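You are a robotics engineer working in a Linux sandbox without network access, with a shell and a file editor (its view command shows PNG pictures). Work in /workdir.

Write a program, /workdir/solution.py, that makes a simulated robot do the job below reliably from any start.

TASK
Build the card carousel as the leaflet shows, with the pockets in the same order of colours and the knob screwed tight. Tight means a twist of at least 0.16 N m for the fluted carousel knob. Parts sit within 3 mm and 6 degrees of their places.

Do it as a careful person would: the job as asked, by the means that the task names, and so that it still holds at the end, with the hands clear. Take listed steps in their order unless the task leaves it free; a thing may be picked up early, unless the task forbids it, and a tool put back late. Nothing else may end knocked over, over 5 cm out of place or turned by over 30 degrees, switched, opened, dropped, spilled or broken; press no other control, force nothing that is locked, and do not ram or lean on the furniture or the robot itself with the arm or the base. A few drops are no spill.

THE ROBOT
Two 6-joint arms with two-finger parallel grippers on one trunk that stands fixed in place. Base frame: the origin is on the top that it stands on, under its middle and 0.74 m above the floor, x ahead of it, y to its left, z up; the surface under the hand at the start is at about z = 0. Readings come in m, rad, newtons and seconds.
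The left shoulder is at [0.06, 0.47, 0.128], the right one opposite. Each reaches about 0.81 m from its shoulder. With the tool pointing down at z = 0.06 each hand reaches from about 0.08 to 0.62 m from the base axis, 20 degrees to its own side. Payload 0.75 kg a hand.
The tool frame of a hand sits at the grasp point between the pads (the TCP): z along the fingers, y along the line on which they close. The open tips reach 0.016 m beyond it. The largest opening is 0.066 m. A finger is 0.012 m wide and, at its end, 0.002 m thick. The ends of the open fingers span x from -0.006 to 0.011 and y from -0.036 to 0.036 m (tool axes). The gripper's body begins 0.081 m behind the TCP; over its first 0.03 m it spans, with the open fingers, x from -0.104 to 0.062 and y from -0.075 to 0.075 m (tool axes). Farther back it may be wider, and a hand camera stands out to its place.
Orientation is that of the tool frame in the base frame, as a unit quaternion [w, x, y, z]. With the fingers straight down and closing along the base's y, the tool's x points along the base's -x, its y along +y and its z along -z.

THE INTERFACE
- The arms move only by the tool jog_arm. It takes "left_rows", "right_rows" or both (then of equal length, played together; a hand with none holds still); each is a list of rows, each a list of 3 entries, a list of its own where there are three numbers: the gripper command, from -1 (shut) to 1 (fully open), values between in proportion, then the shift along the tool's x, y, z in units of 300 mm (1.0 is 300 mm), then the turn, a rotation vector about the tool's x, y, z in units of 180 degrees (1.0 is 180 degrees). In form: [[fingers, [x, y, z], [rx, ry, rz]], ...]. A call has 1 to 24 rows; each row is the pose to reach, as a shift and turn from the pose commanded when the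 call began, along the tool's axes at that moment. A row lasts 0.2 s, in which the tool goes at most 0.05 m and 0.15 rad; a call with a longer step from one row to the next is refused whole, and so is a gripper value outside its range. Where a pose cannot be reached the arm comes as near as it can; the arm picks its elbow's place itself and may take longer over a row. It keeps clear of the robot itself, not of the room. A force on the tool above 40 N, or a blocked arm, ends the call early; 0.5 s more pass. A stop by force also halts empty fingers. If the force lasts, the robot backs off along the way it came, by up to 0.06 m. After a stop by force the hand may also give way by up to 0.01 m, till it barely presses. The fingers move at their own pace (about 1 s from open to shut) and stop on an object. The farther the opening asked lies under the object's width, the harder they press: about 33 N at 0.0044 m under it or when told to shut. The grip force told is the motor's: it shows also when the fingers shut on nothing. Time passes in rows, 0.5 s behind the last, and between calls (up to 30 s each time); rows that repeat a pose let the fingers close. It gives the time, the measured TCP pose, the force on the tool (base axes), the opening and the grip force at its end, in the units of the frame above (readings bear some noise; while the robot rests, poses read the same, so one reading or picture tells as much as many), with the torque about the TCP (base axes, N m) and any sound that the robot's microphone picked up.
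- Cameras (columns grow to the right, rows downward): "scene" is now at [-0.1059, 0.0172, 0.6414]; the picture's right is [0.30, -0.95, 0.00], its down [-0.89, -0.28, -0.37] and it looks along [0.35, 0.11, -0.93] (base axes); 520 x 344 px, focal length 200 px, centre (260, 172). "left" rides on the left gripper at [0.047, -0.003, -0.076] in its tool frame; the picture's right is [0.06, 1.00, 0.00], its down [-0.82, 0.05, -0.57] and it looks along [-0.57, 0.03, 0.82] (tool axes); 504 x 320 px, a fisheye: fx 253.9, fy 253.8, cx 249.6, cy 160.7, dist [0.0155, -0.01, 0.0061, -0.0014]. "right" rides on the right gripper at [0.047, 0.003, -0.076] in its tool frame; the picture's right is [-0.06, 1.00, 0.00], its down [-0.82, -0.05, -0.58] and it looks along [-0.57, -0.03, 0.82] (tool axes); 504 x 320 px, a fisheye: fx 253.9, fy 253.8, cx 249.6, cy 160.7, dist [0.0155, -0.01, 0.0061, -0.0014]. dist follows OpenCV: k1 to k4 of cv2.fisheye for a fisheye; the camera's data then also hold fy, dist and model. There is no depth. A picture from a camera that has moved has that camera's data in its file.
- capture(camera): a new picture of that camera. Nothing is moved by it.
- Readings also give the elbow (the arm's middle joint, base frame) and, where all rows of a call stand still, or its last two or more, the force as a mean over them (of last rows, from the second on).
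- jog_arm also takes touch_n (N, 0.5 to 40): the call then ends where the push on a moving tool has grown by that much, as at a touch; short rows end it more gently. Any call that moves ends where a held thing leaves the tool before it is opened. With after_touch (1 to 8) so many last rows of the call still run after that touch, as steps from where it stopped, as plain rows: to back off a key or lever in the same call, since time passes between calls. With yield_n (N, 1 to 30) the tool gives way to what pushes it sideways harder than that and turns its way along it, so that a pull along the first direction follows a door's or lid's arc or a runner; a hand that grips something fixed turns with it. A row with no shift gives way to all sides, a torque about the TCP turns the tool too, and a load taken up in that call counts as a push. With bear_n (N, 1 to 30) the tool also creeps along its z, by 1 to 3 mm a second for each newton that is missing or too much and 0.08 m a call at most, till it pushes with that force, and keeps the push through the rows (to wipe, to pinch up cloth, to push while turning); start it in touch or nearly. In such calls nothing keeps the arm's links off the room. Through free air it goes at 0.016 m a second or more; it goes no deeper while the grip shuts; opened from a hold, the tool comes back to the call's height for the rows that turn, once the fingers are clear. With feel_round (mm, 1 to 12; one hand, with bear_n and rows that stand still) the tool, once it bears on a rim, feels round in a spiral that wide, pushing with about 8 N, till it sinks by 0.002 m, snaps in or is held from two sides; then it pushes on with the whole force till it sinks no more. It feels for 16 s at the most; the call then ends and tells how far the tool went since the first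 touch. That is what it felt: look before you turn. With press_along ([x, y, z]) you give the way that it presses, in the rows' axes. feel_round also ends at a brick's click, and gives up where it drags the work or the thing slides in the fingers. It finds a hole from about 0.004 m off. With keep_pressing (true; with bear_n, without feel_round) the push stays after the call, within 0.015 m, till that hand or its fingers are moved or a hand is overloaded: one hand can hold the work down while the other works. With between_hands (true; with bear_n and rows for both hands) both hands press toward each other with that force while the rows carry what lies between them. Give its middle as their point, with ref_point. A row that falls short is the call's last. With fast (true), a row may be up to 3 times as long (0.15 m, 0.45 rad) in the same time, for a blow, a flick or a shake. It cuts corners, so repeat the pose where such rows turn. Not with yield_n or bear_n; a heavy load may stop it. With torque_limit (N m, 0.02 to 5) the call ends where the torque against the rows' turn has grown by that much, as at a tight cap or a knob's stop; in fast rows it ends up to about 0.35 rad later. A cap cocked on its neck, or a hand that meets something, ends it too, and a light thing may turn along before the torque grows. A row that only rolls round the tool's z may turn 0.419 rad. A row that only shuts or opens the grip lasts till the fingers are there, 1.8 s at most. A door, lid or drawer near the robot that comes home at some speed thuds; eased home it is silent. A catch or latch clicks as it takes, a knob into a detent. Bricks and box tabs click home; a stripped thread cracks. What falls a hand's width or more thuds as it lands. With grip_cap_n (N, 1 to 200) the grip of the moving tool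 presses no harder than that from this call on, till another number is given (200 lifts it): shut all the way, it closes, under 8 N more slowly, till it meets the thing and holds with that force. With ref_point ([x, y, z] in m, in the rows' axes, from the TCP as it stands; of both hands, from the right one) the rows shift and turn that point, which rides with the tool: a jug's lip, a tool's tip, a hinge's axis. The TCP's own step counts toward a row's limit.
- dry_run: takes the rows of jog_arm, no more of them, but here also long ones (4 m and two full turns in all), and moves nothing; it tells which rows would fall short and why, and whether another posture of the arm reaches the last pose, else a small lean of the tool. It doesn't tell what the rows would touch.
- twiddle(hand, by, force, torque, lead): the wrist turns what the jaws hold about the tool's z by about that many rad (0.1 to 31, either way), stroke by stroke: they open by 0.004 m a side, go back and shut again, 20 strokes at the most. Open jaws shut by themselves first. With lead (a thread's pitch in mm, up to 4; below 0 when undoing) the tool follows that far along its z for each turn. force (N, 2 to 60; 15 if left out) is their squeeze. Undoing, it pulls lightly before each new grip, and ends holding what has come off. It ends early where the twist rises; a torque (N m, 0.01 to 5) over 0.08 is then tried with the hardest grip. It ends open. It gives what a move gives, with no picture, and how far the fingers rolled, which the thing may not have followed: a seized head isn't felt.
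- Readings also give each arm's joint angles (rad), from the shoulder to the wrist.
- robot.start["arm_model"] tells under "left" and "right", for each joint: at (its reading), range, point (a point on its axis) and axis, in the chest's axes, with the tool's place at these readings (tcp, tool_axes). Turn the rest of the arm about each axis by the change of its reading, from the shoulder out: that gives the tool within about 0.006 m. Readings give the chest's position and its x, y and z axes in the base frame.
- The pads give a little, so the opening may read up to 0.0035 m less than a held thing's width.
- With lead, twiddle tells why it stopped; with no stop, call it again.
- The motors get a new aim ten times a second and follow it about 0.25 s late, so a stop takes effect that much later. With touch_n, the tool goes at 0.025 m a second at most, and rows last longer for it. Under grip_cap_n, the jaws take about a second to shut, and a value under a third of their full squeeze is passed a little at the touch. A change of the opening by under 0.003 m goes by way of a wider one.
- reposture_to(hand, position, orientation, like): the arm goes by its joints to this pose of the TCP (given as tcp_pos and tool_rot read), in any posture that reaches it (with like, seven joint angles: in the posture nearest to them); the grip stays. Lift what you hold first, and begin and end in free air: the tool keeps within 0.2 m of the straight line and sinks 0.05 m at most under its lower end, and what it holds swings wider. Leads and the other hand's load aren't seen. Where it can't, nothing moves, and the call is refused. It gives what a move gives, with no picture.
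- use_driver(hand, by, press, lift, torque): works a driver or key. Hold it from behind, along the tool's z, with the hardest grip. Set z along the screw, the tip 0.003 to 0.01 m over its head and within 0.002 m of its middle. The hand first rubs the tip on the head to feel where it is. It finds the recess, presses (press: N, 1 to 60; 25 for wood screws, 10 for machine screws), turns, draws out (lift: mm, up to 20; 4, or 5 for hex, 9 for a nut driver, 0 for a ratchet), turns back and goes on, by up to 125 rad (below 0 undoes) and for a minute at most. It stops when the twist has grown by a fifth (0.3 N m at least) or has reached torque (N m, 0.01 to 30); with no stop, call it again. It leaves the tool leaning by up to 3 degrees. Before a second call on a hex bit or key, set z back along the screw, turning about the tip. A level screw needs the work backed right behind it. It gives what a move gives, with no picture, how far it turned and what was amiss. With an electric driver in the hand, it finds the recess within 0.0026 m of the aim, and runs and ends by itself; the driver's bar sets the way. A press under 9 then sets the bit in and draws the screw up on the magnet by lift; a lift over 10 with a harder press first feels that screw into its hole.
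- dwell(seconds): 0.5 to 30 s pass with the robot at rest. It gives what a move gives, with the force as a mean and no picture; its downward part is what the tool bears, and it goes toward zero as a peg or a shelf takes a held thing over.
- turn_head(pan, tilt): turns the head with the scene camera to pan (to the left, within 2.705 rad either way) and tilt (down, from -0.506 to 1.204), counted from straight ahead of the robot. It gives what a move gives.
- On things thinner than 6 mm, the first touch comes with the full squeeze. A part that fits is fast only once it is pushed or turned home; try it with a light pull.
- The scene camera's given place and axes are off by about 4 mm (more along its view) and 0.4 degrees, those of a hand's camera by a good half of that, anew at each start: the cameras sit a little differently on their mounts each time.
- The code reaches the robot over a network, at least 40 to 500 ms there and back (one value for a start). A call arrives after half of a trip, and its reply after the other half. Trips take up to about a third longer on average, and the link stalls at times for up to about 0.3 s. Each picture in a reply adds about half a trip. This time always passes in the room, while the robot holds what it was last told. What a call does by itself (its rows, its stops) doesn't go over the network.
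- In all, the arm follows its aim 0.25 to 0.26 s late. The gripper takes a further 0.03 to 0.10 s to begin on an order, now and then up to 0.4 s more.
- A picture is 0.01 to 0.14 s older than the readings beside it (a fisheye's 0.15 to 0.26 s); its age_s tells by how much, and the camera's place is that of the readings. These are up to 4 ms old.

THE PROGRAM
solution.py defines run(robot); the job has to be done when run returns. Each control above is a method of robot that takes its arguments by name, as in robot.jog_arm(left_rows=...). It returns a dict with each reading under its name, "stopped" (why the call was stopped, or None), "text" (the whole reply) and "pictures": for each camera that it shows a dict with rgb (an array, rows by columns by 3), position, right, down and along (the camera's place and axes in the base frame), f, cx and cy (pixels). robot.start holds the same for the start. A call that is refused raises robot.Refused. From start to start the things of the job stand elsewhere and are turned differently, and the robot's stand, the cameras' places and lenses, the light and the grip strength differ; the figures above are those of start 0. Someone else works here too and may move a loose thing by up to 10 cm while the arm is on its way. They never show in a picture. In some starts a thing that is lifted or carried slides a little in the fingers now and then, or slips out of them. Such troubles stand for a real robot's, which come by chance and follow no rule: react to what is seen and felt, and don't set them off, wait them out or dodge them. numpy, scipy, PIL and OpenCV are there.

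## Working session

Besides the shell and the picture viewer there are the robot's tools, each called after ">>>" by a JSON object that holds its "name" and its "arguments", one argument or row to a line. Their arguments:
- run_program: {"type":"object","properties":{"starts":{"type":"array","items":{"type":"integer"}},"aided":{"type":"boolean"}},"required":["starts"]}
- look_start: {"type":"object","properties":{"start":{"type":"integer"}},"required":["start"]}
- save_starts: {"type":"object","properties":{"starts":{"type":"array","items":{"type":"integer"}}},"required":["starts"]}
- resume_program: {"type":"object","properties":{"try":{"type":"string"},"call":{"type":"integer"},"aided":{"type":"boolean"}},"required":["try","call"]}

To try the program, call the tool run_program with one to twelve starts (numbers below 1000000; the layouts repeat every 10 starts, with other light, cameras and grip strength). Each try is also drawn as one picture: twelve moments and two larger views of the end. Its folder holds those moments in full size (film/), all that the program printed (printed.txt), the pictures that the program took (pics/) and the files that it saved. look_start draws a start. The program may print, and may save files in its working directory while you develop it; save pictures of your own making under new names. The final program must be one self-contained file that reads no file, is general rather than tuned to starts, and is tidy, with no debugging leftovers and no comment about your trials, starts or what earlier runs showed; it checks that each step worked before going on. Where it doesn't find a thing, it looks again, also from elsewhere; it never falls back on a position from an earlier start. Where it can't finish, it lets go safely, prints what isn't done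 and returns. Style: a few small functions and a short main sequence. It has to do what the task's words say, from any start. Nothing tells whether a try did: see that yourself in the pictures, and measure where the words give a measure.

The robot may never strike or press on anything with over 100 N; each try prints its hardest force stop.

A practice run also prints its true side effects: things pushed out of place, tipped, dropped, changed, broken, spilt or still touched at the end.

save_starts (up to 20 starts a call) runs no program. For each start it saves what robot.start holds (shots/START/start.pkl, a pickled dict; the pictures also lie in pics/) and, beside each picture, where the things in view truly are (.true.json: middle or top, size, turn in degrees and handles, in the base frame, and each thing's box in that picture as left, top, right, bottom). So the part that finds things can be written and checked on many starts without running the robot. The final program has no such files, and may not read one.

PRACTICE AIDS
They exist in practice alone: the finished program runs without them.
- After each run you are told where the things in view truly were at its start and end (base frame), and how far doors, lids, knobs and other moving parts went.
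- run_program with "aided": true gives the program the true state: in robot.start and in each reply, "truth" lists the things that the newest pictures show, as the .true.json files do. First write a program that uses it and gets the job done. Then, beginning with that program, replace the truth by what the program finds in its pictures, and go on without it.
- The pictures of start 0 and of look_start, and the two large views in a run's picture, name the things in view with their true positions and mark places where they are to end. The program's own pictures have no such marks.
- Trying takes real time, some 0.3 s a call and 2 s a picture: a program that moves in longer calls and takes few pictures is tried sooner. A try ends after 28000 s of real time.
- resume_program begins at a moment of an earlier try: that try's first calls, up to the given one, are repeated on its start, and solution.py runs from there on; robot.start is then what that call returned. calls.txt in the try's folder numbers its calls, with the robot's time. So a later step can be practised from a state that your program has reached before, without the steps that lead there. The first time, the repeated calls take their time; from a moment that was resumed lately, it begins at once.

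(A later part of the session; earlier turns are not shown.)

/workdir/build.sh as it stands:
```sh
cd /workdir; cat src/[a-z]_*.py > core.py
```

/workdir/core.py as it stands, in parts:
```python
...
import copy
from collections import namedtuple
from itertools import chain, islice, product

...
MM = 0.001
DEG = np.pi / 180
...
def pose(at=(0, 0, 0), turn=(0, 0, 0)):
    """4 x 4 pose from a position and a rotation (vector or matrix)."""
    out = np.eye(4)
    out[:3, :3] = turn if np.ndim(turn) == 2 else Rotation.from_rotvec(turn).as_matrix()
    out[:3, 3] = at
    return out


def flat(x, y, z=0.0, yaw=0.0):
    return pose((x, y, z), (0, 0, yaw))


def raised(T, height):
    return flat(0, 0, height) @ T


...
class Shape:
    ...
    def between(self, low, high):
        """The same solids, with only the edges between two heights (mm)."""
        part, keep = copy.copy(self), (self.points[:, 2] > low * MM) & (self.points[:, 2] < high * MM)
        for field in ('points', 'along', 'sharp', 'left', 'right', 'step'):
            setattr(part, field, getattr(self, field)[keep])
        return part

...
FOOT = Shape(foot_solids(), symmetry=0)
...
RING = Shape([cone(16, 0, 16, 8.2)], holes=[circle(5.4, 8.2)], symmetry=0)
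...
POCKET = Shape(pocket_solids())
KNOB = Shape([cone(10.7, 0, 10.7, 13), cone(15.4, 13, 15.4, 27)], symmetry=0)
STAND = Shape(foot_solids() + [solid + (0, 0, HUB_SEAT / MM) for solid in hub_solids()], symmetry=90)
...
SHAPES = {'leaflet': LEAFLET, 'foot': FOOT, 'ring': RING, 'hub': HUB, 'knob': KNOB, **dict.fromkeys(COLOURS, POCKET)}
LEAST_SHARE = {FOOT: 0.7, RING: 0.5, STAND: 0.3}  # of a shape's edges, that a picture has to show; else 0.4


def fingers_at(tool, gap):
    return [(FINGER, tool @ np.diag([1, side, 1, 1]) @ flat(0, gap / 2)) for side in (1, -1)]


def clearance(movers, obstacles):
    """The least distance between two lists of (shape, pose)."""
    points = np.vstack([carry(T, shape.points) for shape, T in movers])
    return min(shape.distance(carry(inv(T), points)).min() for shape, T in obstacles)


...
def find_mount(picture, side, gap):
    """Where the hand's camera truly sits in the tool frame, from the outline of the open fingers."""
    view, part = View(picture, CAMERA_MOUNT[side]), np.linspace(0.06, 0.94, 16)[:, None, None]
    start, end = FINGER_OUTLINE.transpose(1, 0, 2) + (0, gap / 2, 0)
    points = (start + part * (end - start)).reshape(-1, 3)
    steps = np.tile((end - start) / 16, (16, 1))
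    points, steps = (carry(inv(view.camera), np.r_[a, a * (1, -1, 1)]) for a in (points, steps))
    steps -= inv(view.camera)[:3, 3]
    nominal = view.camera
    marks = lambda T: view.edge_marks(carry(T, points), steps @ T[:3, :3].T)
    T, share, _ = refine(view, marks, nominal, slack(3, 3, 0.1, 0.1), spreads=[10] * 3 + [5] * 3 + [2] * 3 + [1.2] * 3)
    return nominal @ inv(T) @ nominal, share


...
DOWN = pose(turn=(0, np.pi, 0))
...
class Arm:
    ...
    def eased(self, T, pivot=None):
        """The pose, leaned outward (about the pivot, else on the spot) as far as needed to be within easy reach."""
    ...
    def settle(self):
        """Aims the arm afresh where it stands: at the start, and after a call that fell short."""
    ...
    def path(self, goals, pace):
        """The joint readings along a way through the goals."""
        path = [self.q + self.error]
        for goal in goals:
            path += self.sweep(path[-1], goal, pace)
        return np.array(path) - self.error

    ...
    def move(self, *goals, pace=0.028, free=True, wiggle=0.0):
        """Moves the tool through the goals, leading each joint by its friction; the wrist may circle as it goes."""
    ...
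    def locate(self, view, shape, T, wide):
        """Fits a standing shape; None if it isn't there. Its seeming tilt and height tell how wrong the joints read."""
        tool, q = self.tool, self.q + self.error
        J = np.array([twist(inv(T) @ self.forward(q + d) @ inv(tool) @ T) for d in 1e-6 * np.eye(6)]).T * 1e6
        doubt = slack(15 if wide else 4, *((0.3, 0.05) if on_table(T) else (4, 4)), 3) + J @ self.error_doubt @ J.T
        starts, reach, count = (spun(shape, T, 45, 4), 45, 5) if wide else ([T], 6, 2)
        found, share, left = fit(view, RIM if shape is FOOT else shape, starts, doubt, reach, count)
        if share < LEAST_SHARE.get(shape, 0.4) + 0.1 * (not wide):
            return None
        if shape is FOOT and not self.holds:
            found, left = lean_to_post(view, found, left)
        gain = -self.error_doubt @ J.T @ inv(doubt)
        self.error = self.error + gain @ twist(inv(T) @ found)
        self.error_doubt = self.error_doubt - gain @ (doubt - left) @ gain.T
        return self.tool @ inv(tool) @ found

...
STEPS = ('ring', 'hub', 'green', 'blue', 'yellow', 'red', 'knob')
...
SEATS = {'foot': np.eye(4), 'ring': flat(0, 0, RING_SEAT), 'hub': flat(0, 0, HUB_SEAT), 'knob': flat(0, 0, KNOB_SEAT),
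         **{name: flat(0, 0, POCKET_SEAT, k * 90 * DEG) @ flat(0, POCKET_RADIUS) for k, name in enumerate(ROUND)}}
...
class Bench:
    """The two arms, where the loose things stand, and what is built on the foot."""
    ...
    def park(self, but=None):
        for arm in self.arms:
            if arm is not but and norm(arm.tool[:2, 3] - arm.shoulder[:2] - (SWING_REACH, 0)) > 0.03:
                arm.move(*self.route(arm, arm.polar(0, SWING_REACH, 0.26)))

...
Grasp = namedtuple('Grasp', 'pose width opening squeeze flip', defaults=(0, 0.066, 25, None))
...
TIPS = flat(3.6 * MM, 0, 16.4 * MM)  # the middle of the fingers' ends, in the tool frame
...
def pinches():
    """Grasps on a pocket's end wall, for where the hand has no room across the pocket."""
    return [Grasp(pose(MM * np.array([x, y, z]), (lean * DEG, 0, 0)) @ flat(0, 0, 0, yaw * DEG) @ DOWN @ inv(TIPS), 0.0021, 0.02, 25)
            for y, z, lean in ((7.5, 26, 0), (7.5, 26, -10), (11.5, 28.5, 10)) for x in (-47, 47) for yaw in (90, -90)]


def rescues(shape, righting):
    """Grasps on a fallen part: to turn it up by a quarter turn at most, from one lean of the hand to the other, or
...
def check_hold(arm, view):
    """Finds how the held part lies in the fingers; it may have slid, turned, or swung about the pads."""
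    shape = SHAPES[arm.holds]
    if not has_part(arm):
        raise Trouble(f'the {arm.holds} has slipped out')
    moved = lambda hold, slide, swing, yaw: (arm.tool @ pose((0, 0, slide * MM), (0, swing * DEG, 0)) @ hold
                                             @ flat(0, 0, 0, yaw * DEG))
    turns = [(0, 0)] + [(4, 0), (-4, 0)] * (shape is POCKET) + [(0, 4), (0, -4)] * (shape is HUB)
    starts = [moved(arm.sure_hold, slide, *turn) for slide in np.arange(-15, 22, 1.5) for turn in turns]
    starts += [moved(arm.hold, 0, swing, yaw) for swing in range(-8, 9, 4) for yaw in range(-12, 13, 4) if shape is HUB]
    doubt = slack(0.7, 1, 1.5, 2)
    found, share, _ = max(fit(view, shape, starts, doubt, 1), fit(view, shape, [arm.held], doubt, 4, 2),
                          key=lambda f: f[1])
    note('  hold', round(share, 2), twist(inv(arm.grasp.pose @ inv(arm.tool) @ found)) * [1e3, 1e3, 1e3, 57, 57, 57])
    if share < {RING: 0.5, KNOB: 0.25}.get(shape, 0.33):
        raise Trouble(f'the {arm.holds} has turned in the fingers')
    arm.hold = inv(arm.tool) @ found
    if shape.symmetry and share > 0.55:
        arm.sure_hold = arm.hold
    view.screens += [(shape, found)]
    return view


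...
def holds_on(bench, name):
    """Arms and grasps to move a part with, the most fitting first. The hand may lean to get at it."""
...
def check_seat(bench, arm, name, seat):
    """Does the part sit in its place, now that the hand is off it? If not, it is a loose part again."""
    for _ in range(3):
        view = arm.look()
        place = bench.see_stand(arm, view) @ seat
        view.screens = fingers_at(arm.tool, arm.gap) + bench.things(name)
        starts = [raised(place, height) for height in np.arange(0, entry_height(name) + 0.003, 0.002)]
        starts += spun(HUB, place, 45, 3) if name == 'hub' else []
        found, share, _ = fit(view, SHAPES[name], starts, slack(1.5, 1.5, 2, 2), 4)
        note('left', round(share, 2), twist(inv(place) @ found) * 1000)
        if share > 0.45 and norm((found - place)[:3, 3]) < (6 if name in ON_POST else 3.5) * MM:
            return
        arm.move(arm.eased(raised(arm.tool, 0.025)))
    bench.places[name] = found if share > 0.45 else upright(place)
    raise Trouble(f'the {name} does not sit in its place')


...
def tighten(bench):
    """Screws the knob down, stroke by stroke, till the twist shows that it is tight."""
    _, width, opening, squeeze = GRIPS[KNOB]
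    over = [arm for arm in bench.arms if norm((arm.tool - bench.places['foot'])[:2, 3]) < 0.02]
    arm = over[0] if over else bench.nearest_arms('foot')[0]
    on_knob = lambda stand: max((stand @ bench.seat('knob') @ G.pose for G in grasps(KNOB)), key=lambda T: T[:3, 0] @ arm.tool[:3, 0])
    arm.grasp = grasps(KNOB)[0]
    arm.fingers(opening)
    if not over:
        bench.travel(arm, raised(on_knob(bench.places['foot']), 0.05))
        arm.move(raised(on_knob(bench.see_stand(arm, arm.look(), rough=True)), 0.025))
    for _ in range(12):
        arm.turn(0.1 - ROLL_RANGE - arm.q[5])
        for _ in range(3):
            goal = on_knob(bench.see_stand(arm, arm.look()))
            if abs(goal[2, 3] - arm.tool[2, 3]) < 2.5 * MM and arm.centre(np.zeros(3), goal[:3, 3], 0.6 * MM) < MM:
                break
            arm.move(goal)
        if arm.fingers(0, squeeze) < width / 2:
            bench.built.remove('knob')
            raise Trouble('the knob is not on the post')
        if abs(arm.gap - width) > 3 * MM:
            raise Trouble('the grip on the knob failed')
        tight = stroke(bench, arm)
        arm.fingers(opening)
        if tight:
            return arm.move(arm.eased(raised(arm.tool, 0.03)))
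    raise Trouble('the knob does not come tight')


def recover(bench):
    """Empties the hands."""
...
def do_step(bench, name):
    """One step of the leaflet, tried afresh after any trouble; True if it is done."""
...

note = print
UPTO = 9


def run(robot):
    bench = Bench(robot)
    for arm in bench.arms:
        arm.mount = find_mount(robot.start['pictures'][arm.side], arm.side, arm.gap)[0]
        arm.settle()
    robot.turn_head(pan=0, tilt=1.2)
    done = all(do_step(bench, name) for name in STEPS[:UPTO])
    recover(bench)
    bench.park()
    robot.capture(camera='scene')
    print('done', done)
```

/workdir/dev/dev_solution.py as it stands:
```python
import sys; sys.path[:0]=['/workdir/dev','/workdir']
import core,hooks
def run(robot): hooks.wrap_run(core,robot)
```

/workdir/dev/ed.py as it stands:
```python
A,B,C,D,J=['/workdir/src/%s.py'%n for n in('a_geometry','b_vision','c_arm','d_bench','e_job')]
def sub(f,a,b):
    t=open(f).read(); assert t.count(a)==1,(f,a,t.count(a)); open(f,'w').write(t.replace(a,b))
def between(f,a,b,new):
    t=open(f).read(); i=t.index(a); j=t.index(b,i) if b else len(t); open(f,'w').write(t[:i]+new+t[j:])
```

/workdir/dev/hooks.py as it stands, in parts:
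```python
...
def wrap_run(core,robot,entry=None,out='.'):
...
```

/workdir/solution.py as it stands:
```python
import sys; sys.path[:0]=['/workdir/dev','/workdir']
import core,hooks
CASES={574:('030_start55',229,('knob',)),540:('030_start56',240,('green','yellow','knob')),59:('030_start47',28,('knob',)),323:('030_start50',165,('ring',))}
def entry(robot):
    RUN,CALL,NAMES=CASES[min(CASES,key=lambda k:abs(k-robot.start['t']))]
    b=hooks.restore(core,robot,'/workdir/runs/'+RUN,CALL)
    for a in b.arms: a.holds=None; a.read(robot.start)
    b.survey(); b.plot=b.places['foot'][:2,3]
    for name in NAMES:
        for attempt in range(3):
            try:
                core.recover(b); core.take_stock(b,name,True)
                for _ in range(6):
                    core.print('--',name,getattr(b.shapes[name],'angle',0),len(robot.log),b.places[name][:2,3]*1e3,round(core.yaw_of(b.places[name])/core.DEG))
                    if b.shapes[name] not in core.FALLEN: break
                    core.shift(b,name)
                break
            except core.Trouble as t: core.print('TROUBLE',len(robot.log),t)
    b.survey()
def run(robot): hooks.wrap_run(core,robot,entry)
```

```bash
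cd /workdir; cat > tmp/e9.py <<'E'
from ed import *
between(A,"LEAST_SHARE = ","\n\n\ndef fingers_at","# The share of a shape's edges that a picture has to show; dark on dark, few of them do.\nLEAST_SHARE = defaultdict(lambda: 0.4, {FOOT: 0.7, RING: 0.5, KNOB: 0.3, STAND: 0.3})")
sub(A,"from collections import namedtuple","from collections import defaultdict, namedtuple")
sub(C,"LEAST_SHARE.get(shape, 0.4) + 0.1 * (not wide)","LEAST_SHARE[shape] + (0 if wide else 0.15)")
sub(J,"if share < {RING: 0.5, KNOB: 0.25}.get(shape, 0.33):","if share < LEAST_SHARE[shape] - 0.05:")
sub(J,"        if share > 0.45 and norm(","        seen = share > LEAST_SHARE[SHAPES[name]]\n        if seen and norm(")
sub(J,"found if share > 0.45 else","found if seen else")
sub(J,"            return arm.move(arm.eased(raised(arm.tool, 0.03)))\n","            arm.move(arm.eased(raised(arm.tool, 0.03)))\n            return check_seat(bench, arm, 'knob', SEATS['knob'])\n")
between(J,"note = print",None,'''note = print


def get_ready(bench):
    for arm in bench.arms:
        arm.mount = find_mount(bench.robot.start['pictures'][arm.side], arm.side, arm.gap)
        arm.settle()
    bench.robot.turn_head(pan=0, tilt=1.2)


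def withdraw(bench):
    """Empties the hands and takes them clear; a hand that cannot set its part down properly still lets go of it."""
    for _ in range(3):
        try:
            recover(bench)
            return bench.park()
        except Trouble as trouble:
            print(f'Trouble: {trouble}.')
    print('Not done: the hands are not both empty and clear.')


def run(robot):
    bench = Bench(robot)
    get_ready(bench)
    undone = list(dropwhile(lambda name: do_step(bench, name), STEPS))
    withdraw(bench)
    print(f'Not done: {", ".join(undone)}.' if undone else 'The carousel is built and its knob is tight.')
''')
sub(J,'"""Empties the hands and takes them clear; a hand that cannot set its part down properly still lets go of it."""','"""Empties the hands and takes them clear."""')
sub(A,"import chain, islice, product","import chain, dropwhile, islice, product")
sub(B,"return nominal @ inv(T) @ nominal, share","return nominal @ inv(T) @ nominal")
E
PYTHONPATH=dev python tmp/e9.py; sh build.sh; cat > dev/near.py <<'E'
import sys; sys.path[:0]=['/workdir/dev','/workdir']
import core,hooks
from core import *
def entry(robot):
    b=Bench(robot); get_ready(b); b.park(); b.plot=np.array([.18,0])
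    for name in ('ring','knob','hub','green','foot'):
        for bearing in (10,50,90,125):
            out=[]
            for r in {'hub':(.14,.16,.18),'foot':(.18,.2),'green':(.13,.14,.155)}.get(name,(.118,.128,.14)):
                s=b.arms[1].shoulder; b.places={name:flat(s[0],s[1],0,bearing*DEG)@flat(r,0,0,90*DEG)}; n=len(robot.log)
                g=next(holds_on(b,name),None)
                out.append((r,None if g is None else round(np.arccos(-g[1].pose[2,2])/DEG),len(robot.log)-n))
            print(name,bearing,out)
def run(robot): hooks.wrap_run(core,robot,entry)
E
cp dev/near.py solution.py
```

```text
(no output)
```

>>> {"name": "run_program", "arguments": {
  "starts": [0],
  "aided": true
}}

```text
start 0: the program ran to its end; ended at 132 s after 203 calls; force stops 0; side effects: none; picture: runs/041_start0/film.png
truly, at the start (base frame, m): carousel foot middle [0.239, -0.035, 0.057], turned -19.0 degrees; white thrust ring middle [0.168, -0.173, 0.004], turned 40.0 degrees; grey carousel hub middle [0.053, 0.266, 0.035], turned 79.0 degrees; red card pocket middle [0.066, -0.099, 0.025], turned 84.0 degrees; yellow card pocket middle [0.196, 0.356, 0.025], turned -125.0 degrees; blue card pocket middle [0.204, 0.102, 0.025], turned 163.0 degrees; green card pocket middle [0.17, -0.274, 0.025], turned 120.0 degrees; fluted carousel knob middle [0.048, -0.229, 0.014], turned 28.0 degrees; leaflet middle [0.46, 0.045, 0.133], turned -87.0 degrees
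truly, at the end (base frame, m): carousel foot middle [0.239, -0.035, 0.057], turned -19.0 degrees; white thrust ring middle [0.168, -0.173, 0.004], turned 40.0 degrees; grey carousel hub middle [0.053, 0.266, 0.035], turned 79.0 degrees; red card pocket middle [0.066, -0.099, 0.025], turned 84.0 degrees; yellow card pocket middle [0.196, 0.356, 0.025], turned -125.0 degrees; blue card pocket middle [0.204, 0.102, 0.025], turned 163.0 degrees; green card pocket middle [0.17, -0.274, 0.025], turned 120.0 degrees; fluted carousel knob middle [0.048, -0.229, 0.014], turned 28.0 degrees
ring 10 [(0.118, 30, 4), (0.128, 30, 2), (0.14, 15, 1)]
ring 50 [(0.118, 30, 2), (0.128, 15, 1), (0.14, 15, 1)]
ring 90 [(0.118, 30, 2), (0.128, 15, 1), (0.14, 15, 1)]
ring 125 [(0.118, 30, 2), (0.128, 30, 2), (0.14, 15, 1)]
knob 10 [(0.118, 30, 3), (0.128, 30, 2), (0.14, 15, 1)]
knob 50 [(0.118, 30, 2), (0.128, 15, 1), (0.14, 15, 1)]
knob 90 [(0.118, 30, 2), (0.128, 15, 1), (0.14, 15, 1)]
knob 125 [(0.118, 30, 3), (0.128, 30, 2), (0.14, 15, 1)]
hub 10 [(0.14, None, 12), (0.16, 0, 2), (0.18, 0, 1)]
hub 50 [(0.14, None, 12), (0.16, 0, 1), (0.18, 0, 1)]
hub 90 [(0.14, 15, 1), (0.16, 0, 2), (0.18, 0, 1)]
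hub 125 [(0.14, None, 12), (0.16, 0, 2), (0.18, 0, 1)]
green 10 [(0.13, None, 4), (0.14, 10, 11), (0.155, 0, 11)]
green 50 [(0.13, None, 4), (0.14, 10, 11), (0.155, 0, 11)]
green 90 [(0.13, None, 4), (0.14, 10, 11), (0.155, 0, 11)]
green 125 [(0.13, None, 4), (0.14, 10, 9), (0.155, 0, 9)]
foot 10 [(0.18, 0, 1), (0.2, 0, 1)]
foot 50 [(0.18, 0, 1), (0.2, 0, 1)]
foot 90 [(0.18, 0, 1), (0.2, 0, 1)]
foot 125 [(0.18, 0, 1), (0.2, 0, 1)]
```

```bash
cd /workdir; cat > tmp/e10.py <<'E'
from ed import *
between(J,"def pinches(","def rescues(",'''def pinches():
    """Grasps on a pocket's end wall or sleeve, for where the hand has no room across the pocket."""
    spots = [((x, y, z), lean, 2.1) for y, z, lean in ((7.5, 26, 0), (11.5, 28.5, 10), (2, 26, -30)) for x in (-47, 47)]
    return [Grasp(pose(MM * np.array(tips), (lean * DEG, 0, 0)) @ flat(0, 0, 0, yaw * DEG) @ DOWN @ inv(TIPS),
                  width * MM, (width + 18) * MM)
            for tips, lean, width in spots + [((0, -14, 16), 30, 26.6)] for yaw in (90, -90)]


''')
E
PYTHONPATH=dev python tmp/e10.py; sh build.sh; python -c "
from core import *
for G in pinches(): print((G.pose@TIPS)[:3,3].round(3),round(clearance(fingers_at(G.pose,G.opening),[(POCKET,np.eye(4))])*1e3,1),round(clearance([(POCKET,np.eye(4))],fingers_at(G.pose,G.opening))*1e3,1))"; cp dev/dev_solution.py solution.py
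```

```text
[-0.047  0.008  0.026] 1.8 1.7
[-0.047  0.008  0.026] 0.8 0.9
[0.047 0.008 0.026] 1.8 1.7
[0.047 0.008 0.026] 0.8 0.9
[-0.047  0.012  0.028] 1.4 1.4
[-0.047  0.012  0.028] 0.6 0.8
[0.047 0.012 0.028] 1.4 1.4
[0.047 0.012 0.028] 0.6 0.8
[-0.047  0.002  0.026] 1.8 2.5
[-0.047  0.002  0.026] 2.6 3.5
[0.047 0.002 0.026] 1.8 2.5
[0.047 0.002 0.026] 2.6 3.5
[ 0.    -0.014  0.016] 0.9 7.2
[ 0.    -0.014  0.016] 0.8 8.3
```

>>> {"name": "run_program", "arguments": {
  "starts": [35,41,42,43,44,45,48,49,52,53,54,57]
}}

```text
start 35: the program ran to its end; ended at 1025 s after 484 calls; force stops 0; side effects: none; picture: runs/042_start35/film.png
truly, at the start (base frame, m): carousel foot middle [0.21, 0.004, 0.057], turned -179.0 degrees; white thrust ring middle [0.242, -0.209, 0.004], turned 31.0 degrees; grey carousel hub middle [0.006, 0.154, 0.035], turned 143.0 degrees; red card pocket middle [0.098, -0.263, 0.025], turned -155.0 degrees; yellow card pocket middle [0.232, 0.374, 0.025], turned -24.0 degrees; blue card pocket middle [0.176, 0.174, 0.025], turned -107.0 degrees; green card pocket middle [0.155, -0.139, 0.025], turned 146.0 degrees; fluted carousel knob middle [0.036, -0.096, 0.014], turned -9.0 degrees
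truly, at the end (base frame, m): carousel foot middle [0.205, -0.001, 0.057], turned 131.0 degrees; white thrust ring middle [0.206, -0.001, 0.026], turned -40.0 degrees; grey carousel hub middle [0.206, -0.001, 0.066], turned 174.0 degrees; red card pocket middle [0.199, -0.06, 0.064], turned -6.0 degrees; yellow card pocket middle [0.265, -0.007, 0.064], turned 85.0 degrees; blue card pocket middle [0.212, 0.059, 0.064], turned 175.0 degrees; green card pocket middle [0.147, 0.005, 0.064], turned -95.0 degrees; fluted carousel knob middle [0.205, -0.001, 0.115], turned 44.0 degrees; leaflet middle [0.429, -0.102, 0.133], turned -89.0 degrees
TROUBLE 113 the foot is not where it was
The carousel is built and its knob is tight.

start 41: the program ran to its end; ended at 958 s after 496 calls; force stops 0; side effects: none; picture: runs/042_start41/film.png
truly, at the start (base frame, m): carousel foot middle [0.122, 0.093, 0.057], turned 92.0 degrees; white thrust ring middle [0.157, 0.222, 0.004], turned -164.0 degrees; grey carousel hub middle [0.214, -0.126, 0.035], turned 9.0 degrees; red card pocket middle [0.247, 0.214, 0.025], turned -101.0 degrees; yellow card pocket middle [0.242, -0.281, 0.025], turned 43.0 degrees; blue card pocket middle [0.06, -0.167, 0.025], turned 40.0 degrees; green card pocket middle [0.196, 0.341, 0.025], turned 168.0 degrees; fluted carousel knob middle [0.095, 0.223, 0.014], turned 138.0 degrees
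truly, at the end (base frame, m): carousel foot middle [0.189, 0.023, 0.057], turned 45.0 degrees; white thrust ring middle [0.189, 0.023, 0.026], turned 121.0 degrees; grey carousel hub middle [0.189, 0.023, 0.066], turned 0.0 degrees; red card pocket middle [0.189, 0.082, 0.064], turned 179.0 degrees; yellow card pocket middle [0.13, 0.023, 0.064], turned -90.0 degrees; blue card pocket middle [0.189, -0.036, 0.064], turned 0.0 degrees; green card pocket middle [0.249, 0.023, 0.064], turned 88.0 degrees; fluted carousel knob middle [0.189, 0.023, 0.115], turned 91.0 degrees
TROUBLE 273 the left arm fell short: stopped in row 5 (left hand): the held thing left the tool; the commanded pose is now the measured one
The carousel is built and its knob is tight.

start 42: the program ran to its end; ended at 1020 s after 609 calls; force stops 0; side effects: none; picture: runs/042_start42/film.png
truly, at the start (base frame, m): carousel foot middle [0.164, -0.053, 0.057], turned -43.0 degrees; white thrust ring middle [0.29, -0.251, 0.004], turned -36.0 degrees; grey carousel hub middle [0.063, 0.257, 0.035], turned 176.0 degrees; red card pocket middle [0.078, -0.238, 0.025], turned 122.0 degrees; yellow card pocket middle [0.261, 0.379, 0.025], turned 161.0 degrees; blue card pocket middle [0.151, 0.124, 0.025], turned 130.0 degrees; green card pocket middle [0.134, -0.345, 0.025], turned -165.0 degrees; fluted carousel knob middle [-0.017, -0.253, 0.014], turned 155.0 degrees; leaflet middle [0.48, -0.005, 0.133], turned -99.0 degrees
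truly, at the end (base frame, m): carousel foot middle [0.176, -0.017, 0.057], turned -109.0 degrees; white thrust ring middle [0.176, -0.017, 0.026], turned -149.0 degrees; grey carousel hub middle [0.176, -0.018, 0.066], turned 155.0 degrees; red card pocket middle [0.15, -0.071, 0.064], turned -26.0 degrees; yellow card pocket middle [0.23, -0.043, 0.064], turned 64.0 degrees; blue card pocket middle [0.202, 0.036, 0.064], turned 154.0 degrees; green card pocket middle [0.122, 0.008, 0.064], turned -115.0 degrees; fluted carousel knob middle [0.176, -0.017, 0.115], turned 59.0 degrees
TROUBLE 170 the left arm fell short: stopped in row 8 (left hand): the held thing left the tool; the commanded pose is now the measured one
The carousel is built and its knob is tight.

start 43: the program ran to its end; ended at 996 s after 473 calls; force stops 0; side effects: none; picture: runs/042_start43/film.png
truly, at the start (base frame, m): carousel foot middle [0.186, 0.058, 0.057], turned -10.0 degrees; white thrust ring middle [0.204, -0.337, 0.004], turned -40.0 degrees; grey carousel hub middle [0.064, 0.304, 0.035], turned -61.0 degrees; red card pocket middle [0.202, -0.136, 0.025], turned 105.0 degrees; yellow card pocket middle [0.191, 0.298, 0.025], turned -92.0 degrees; blue card pocket middle [0.348, 0.278, 0.025], turned -90.0 degrees; green card pocket middle [0.057, -0.328, 0.025], turned -167.0 degrees; fluted carousel knob middle [0.05, -0.117, 0.014], turned -1.0 degrees
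truly, at the end (base frame, m): carousel foot middle [0.188, 0.018, 0.057], turned -9.0 degrees; white thrust ring middle [0.157, -0.388, 0.004], turned -40.0 degrees; grey carousel hub middle [0.064, 0.304, 0.035], turned -61.0 degrees; red card pocket middle [0.202, -0.136, 0.025], turned 105.0 degrees; yellow card pocket middle [0.191, 0.298, 0.025], turned -92.0 degrees; blue card pocket middle [0.348, 0.278, 0.025], turned -90.0 degrees; green card pocket middle [0.067, -0.27, 0.025], turned 43.0 degrees; fluted carousel knob middle [0.05, -0.117, 0.014], turned -1.0 degrees
TROUBLE 40 the ring is not where it was
TROUBLE 101 the right arm fell short: out of reach
TROUBLE 269 no grasp suits the ring
TROUBLE 330 the right arm fell short: out of reach
TROUBLE 360 the right arm fell short: out of reach
TROUBLE 394 the right arm fell short: out of reach
TROUBLE 429 the right arm fell short: out of reach
TROUBLE 472 the right arm fell short: out of reach
Not done: ring, hub, green, blue, yellow, red, knob.

start 44: the program ran to its end; ended at 801 s after 470 calls; force stops 0; side effects: none; picture: runs/042_start44/film.png
truly, at the start (base frame, m): carousel foot middle [0.145, -0.052, 0.057], turned 87.0 degrees; white thrust ring middle [0.314, 0.082, 0.004], turned -176.0 degrees; grey carousel hub middle [0.111, 0.271, 0.035], turned 161.0 degrees; red card pocket middle [0.308, -0.099, 0.025], turned -103.0 degrees; yellow card pocket middle [0.211, 0.089, 0.025], turned 25.0 degrees; blue card pocket middle [0.36, 0.32, 0.025], turned -72.0 degrees; green card pocket middle [0.097, -0.25, 0.025], turned -97.0 degrees; fluted carousel knob middle [0.009, -0.302, 0.014], turned -68.0 degrees; leaflet middle [0.487, -0.009, 0.133], turned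 -101.0 degrees
truly, at the end (base frame, m): carousel foot middle [0.171, -0.017, 0.057], turned 46.0 degrees; white thrust ring middle [0.171, -0.018, 0.026], turned 68.0 degrees; grey carousel hub middle [0.171, -0.017, 0.066], turned 100.0 degrees; red card pocket middle [0.181, -0.075, 0.064], turned 9.0 degrees; yellow card pocket middle [0.229, -0.006, 0.064], turned 99.0 degrees; blue card pocket middle [0.16, 0.042, 0.064], turned -170.0 degrees; green card pocket middle [0.112, -0.027, 0.064], turned -80.0 degrees; fluted carousel knob middle [0.171, -0.017, 0.115], turned -148.0 degrees
The carousel is built and its knob is tight.

start 45: the program ran to its end; ended at 772 s after 473 calls; force stops 0; side effects: none; picture: runs/042_start45/film.png
truly, at the start (base frame, m): carousel foot middle [0.21, 0.004, 0.057], turned -179.0 degrees; white thrust ring middle [0.242, -0.209, 0.004], turned 31.0 degrees; grey carousel hub middle [0.006, 0.154, 0.035], turned 143.0 degrees; red card pocket middle [0.098, -0.263, 0.025], turned -155.0 degrees; yellow card pocket middle [0.232, 0.374, 0.025], turned -24.0 degrees; blue card pocket middle [0.176, 0.174, 0.025], turned -107.0 degrees; green card pocket middle [0.155, -0.139, 0.025], turned 146.0 degrees; fluted carousel knob middle [0.036, -0.096, 0.014], turned -9.0 degrees
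truly, at the end (base frame, m): carousel foot middle [0.214, 0.002, 0.057], turned 168.0 degrees; white thrust ring middle [0.214, 0.002, 0.026], turned -4.0 degrees; grey carousel hub middle [0.214, 0.001, 0.066], turned 125.0 degrees; red card pocket middle [0.248, -0.047, 0.064], turned 35.0 degrees; yellow card pocket middle [0.262, 0.036, 0.064], turned 126.0 degrees; blue card pocket middle [0.18, 0.05, 0.064], turned -145.0 degrees; green card pocket middle [0.165, -0.034, 0.064], turned -55.0 degrees; fluted carousel knob middle [0.214, 0.002, 0.115], turned 86.0 degrees; leaflet middle [0.429, -0.102, 0.133], turned -89.0 degrees
The carousel is built and its knob is tight.

start 48: the program ran to its end; ended at 752 s after 425 calls; force stops 0; side effects: none; picture: runs/042_start48/film.png
truly, at the start (base frame, m): carousel foot middle [0.15, -0.042, 0.057], turned 70.0 degrees; white thrust ring middle [-0.056, 0.24, 0.004], turned 49.0 degrees; grey carousel hub middle [0.216, -0.272, 0.035], turned -15.0 degrees; red card pocket middle [0.205, 0.177, 0.025], turned -170.0 degrees; yellow card pocket middle [0.076, -0.315, 0.025], turned -106.0 degrees; blue card pocket middle [-0.006, -0.24, 0.025], turned -80.0 degrees; green card pocket middle [0.278, 0.325, 0.025], turned 94.0 degrees; fluted carousel knob middle [0.011, 0.162, 0.014], turned -154.0 degrees
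truly, at the end (base frame, m): carousel foot middle [0.178, -0.006, 0.057], turned 47.0 degrees; white thrust ring middle [0.179, -0.006, 0.026], turned 57.0 degrees; grey carousel hub middle [0.178, -0.006, 0.066], turned 17.0 degrees; red card pocket middle [0.16, 0.051, 0.064], turned -163.0 degrees; yellow card pocket middle [0.121, -0.023, 0.064], turned -71.0 degrees; blue card pocket middle [0.195, -0.063, 0.064], turned 18.0 degrees; green card pocket middle [0.235, 0.012, 0.064], turned 106.0 degrees; fluted carousel knob middle [0.178, -0.006, 0.115], turned 150.0 degrees
The carousel is built and its knob is tight.

start 49: the program ran to its end; ended at 1109 s after 536 calls; force stops 0; side effects: none; picture: runs/042_start49/film.png
truly, at the start (base frame, m): carousel foot middle [0.106, -0.137, 0.057], turned 173.0 degrees; white thrust ring middle [0.177, -0.342, 0.004], turned -123.0 degrees; grey carousel hub middle [0.203, 0.109, 0.035], turned 54.0 degrees; red card pocket middle [0.25, -0.256, 0.025], turned -18.0 degrees; yellow card pocket middle [0.285, 0.291, 0.025], turned -6.0 degrees; blue card pocket middle [0.252, -0.113, 0.025], turned 168.0 degrees; green card pocket middle [0.055, -0.291, 0.025], turned 90.0 degrees; fluted carousel knob middle [-0.016, -0.178, 0.014], turned -38.0 degrees; leaflet middle [0.454, -0.096, 0.133], turned -94.0 degrees
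truly, at the end (base frame, m): carousel foot middle [0.172, 0.015, 0.057], turned 155.0 degrees; white thrust ring middle [0.172, 0.015, 0.026], turned -104.0 degrees; grey carousel hub middle [0.172, 0.015, 0.066], turned -64.0 degrees; red card pocket middle [0.198, -0.038, 0.064], turned 26.0 degrees; yellow card pocket middle [0.225, 0.041, 0.064], turned 116.0 degrees; blue card pocket middle [0.145, 0.069, 0.064], turned -154.0 degrees; green card pocket middle [0.118, -0.011, 0.064], turned -64.0 degrees; fluted carousel knob middle [0.172, 0.015, 0.115], turned -78.0 degrees; leaflet middle [0.454, -0.096, 0.133], turned -94.0 degrees
TROUBLE 60 the foot is not where it was
The carousel is built and its knob is tight.

start 52: the program ran to its end; ended at 868 s after 496 calls; force stops 0; side effects: none; picture: runs/042_start52/film.png
truly, at the start (base frame, m): carousel foot middle [0.164, -0.053, 0.057], turned -43.0 degrees; white thrust ring middle [0.29, -0.251, 0.004], turned -36.0 degrees; grey carousel hub middle [0.063, 0.257, 0.035], turned 176.0 degrees; red card pocket middle [0.078, -0.238, 0.025], turned 122.0 degrees; yellow card pocket middle [0.261, 0.379, 0.025], turned 161.0 degrees; blue card pocket middle [0.151, 0.124, 0.025], turned 130.0 degrees; green card pocket middle [0.134, -0.345, 0.025], turned -165.0 degrees; fluted carousel knob middle [-0.017, -0.253, 0.014], turned 155.0 degrees; leaflet middle [0.48, -0.005, 0.133], turned -99.0 degrees
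truly, at the end (base frame, m): carousel foot middle [0.224, 0.0, 0.057], turned -106.0 degrees; white thrust ring middle [0.225, 0.0, 0.026], turned -130.0 degrees; grey carousel hub middle [0.225, 0.001, 0.066], turned 70.0 degrees; red card pocket middle [0.205, -0.055, 0.064], turned -20.0 degrees; yellow card pocket middle [0.281, -0.019, 0.064], turned 71.0 degrees; blue card pocket middle [0.245, 0.057, 0.064], turned 160.0 degrees; green card pocket middle [0.169, 0.021, 0.064], turned -110.0 degrees; fluted carousel knob middle [0.224, 0.0, 0.115], turned 62.0 degrees
The carousel is built and its knob is tight.

start 53: the program ran to its end; ended at 828 s after 471 calls; force stops 0; side effects: none; picture: runs/042_start53/film.png
truly, at the start (base frame, m): carousel foot middle [0.186, 0.058, 0.057], turned -10.0 degrees; white thrust ring middle [0.204, -0.337, 0.004], turned -40.0 degrees; grey carousel hub middle [0.064, 0.304, 0.035], turned -61.0 degrees; red card pocket middle [0.202, -0.136, 0.025], turned 105.0 degrees; yellow card pocket middle [0.191, 0.298, 0.025], turned -92.0 degrees; blue card pocket middle [0.348, 0.278, 0.025], turned -90.0 degrees; green card pocket middle [0.057, -0.328, 0.025], turned -167.0 degrees; fluted carousel knob middle [0.05, -0.117, 0.014], turned -1.0 degrees
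truly, at the end (base frame, m): carousel foot middle [0.179, 0.018, 0.057], turned -51.0 degrees; white thrust ring middle [0.179, 0.017, 0.026], turned -53.0 degrees; grey carousel hub middle [0.179, 0.018, 0.066], turned -88.0 degrees; red card pocket middle [0.181, -0.042, 0.064], turned 2.0 degrees; yellow card pocket middle [0.238, 0.02, 0.064], turned 92.0 degrees; blue card pocket middle [0.177, 0.077, 0.064], turned -178.0 degrees; green card pocket middle [0.12, 0.016, 0.064], turned -88.0 degrees; fluted carousel knob middle [0.179, 0.018, 0.115], turned -38.0 degrees
TROUBLE 156 the green is not where it was
The carousel is built and its knob is tight.

start 54: the program ran to its end; ended at 913 s after 460 calls; force stops 0; side effects: none; picture: runs/042_start54/film.png
truly, at the start (base frame, m): carousel foot middle [0.145, -0.052, 0.057], turned 87.0 degrees; white thrust ring middle [0.314, 0.082, 0.004], turned -176.0 degrees; grey carousel hub middle [0.111, 0.271, 0.035], turned 161.0 degrees; red card pocket middle [0.308, -0.099, 0.025], turned -103.0 degrees; yellow card pocket middle [0.211, 0.089, 0.025], turned 25.0 degrees; blue card pocket middle [0.36, 0.321, 0.025], turned -72.0 degrees; green card pocket middle [0.097, -0.25, 0.025], turned -97.0 degrees; fluted carousel knob middle [0.009, -0.302, 0.014], turned -68.0 degrees; leaflet middle [0.487, -0.009, 0.133], turned -101.0 degrees
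truly, at the end (base frame, m): carousel foot middle [0.169, -0.013, 0.057], turned 37.0 degrees; white thrust ring middle [0.169, -0.014, 0.026], turned 33.0 degrees; grey carousel hub middle [0.169, -0.013, 0.066], turned 89.0 degrees; red card pocket middle [0.168, -0.072, 0.064], turned -2.0 degrees; yellow card pocket middle [0.229, -0.013, 0.064], turned 88.0 degrees; blue card pocket middle [0.17, 0.047, 0.064], turned 179.0 degrees; green card pocket middle [0.109, -0.011, 0.064], turned -91.0 degrees; fluted carousel knob middle [0.169, -0.013, 0.115], turned -141.0 degrees
The carousel is built and its knob is tight.

start 57: the program ran to its end; ended at 853 s after 439 calls; force stops 0; side effects: none; picture: runs/042_start57/film.png
truly, at the start (base frame, m): carousel foot middle [0.193, -0.016, 0.057], turned -26.0 degrees; white thrust ring middle [0.08, -0.296, 0.004], turned -155.0 degrees; grey carousel hub middle [0.072, 0.272, 0.035], turned 53.0 degrees; red card pocket middle [0.029, -0.132, 0.025], turned -29.0 degrees; yellow card pocket middle [0.261, 0.291, 0.025], turned -34.0 degrees; blue card pocket middle [0.267, 0.174, 0.025], turned -60.0 degrees; green card pocket middle [0.263, -0.344, 0.025], turned -167.0 degrees; fluted carousel knob middle [0.188, -0.204, 0.014], turned 7.0 degrees; leaflet middle [0.446, -0.046, 0.133], turned -95.0 degrees
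truly, at the end (base frame, m): carousel foot middle [0.191, -0.018, 0.057], turned -35.0 degrees; white thrust ring middle [0.191, -0.018, 0.026], turned -164.0 degrees; grey carousel hub middle [0.191, -0.018, 0.066], turned 125.0 degrees; red card pocket middle [0.225, -0.067, 0.064], turned 36.0 degrees; yellow card pocket middle [0.239, 0.017, 0.064], turned 126.0 degrees; blue card pocket middle [0.156, 0.03, 0.064], turned -145.0 degrees; green card pocket middle [0.141, -0.053, 0.064], turned -55.0 degrees; fluted carousel knob middle [0.191, -0.018, 0.115], turned 13.0 degrees
TROUBLE 73 the hub is not where it was
The carousel is built and its knob is tight.
```

```bash
cd /workdir; ls; wc -l src/*.py; cat final.sh build.sh
```

```text
__pycache__
build.sh
core.py
dev
final.sh
pics
runs
shots
solution.py
src
start0
tmp
  230 src/a_geometry.py
  239 src/b_vision.py
  205 src/c_arm.py
  122 src/d_bench.py
  482 src/e_job.py
 1278 total
cd /workdir; sh build.sh
python - <<'P'
import re
out=[l for l in open('core.py').read().split('\n') if not re.match(r'\s*note(\(| = )',l) and not l.rstrip().endswith('# dev')]
t='\n'.join(out).replace("'TROUBLE', len(bench.robot.log), trouble","f'Trouble: {trouble}.'")
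t=re.sub(r'\n{4,}','\n\n\n',t)
open('solution.py','w').write(t)
compile(t,'solution.py','exec')
print(len(t.split('\n')),'lines; note' ,t.count('note('),'log',t.count('.log'))
P
cd /workdir; cat src/[a-z]_*.py > core.py
```

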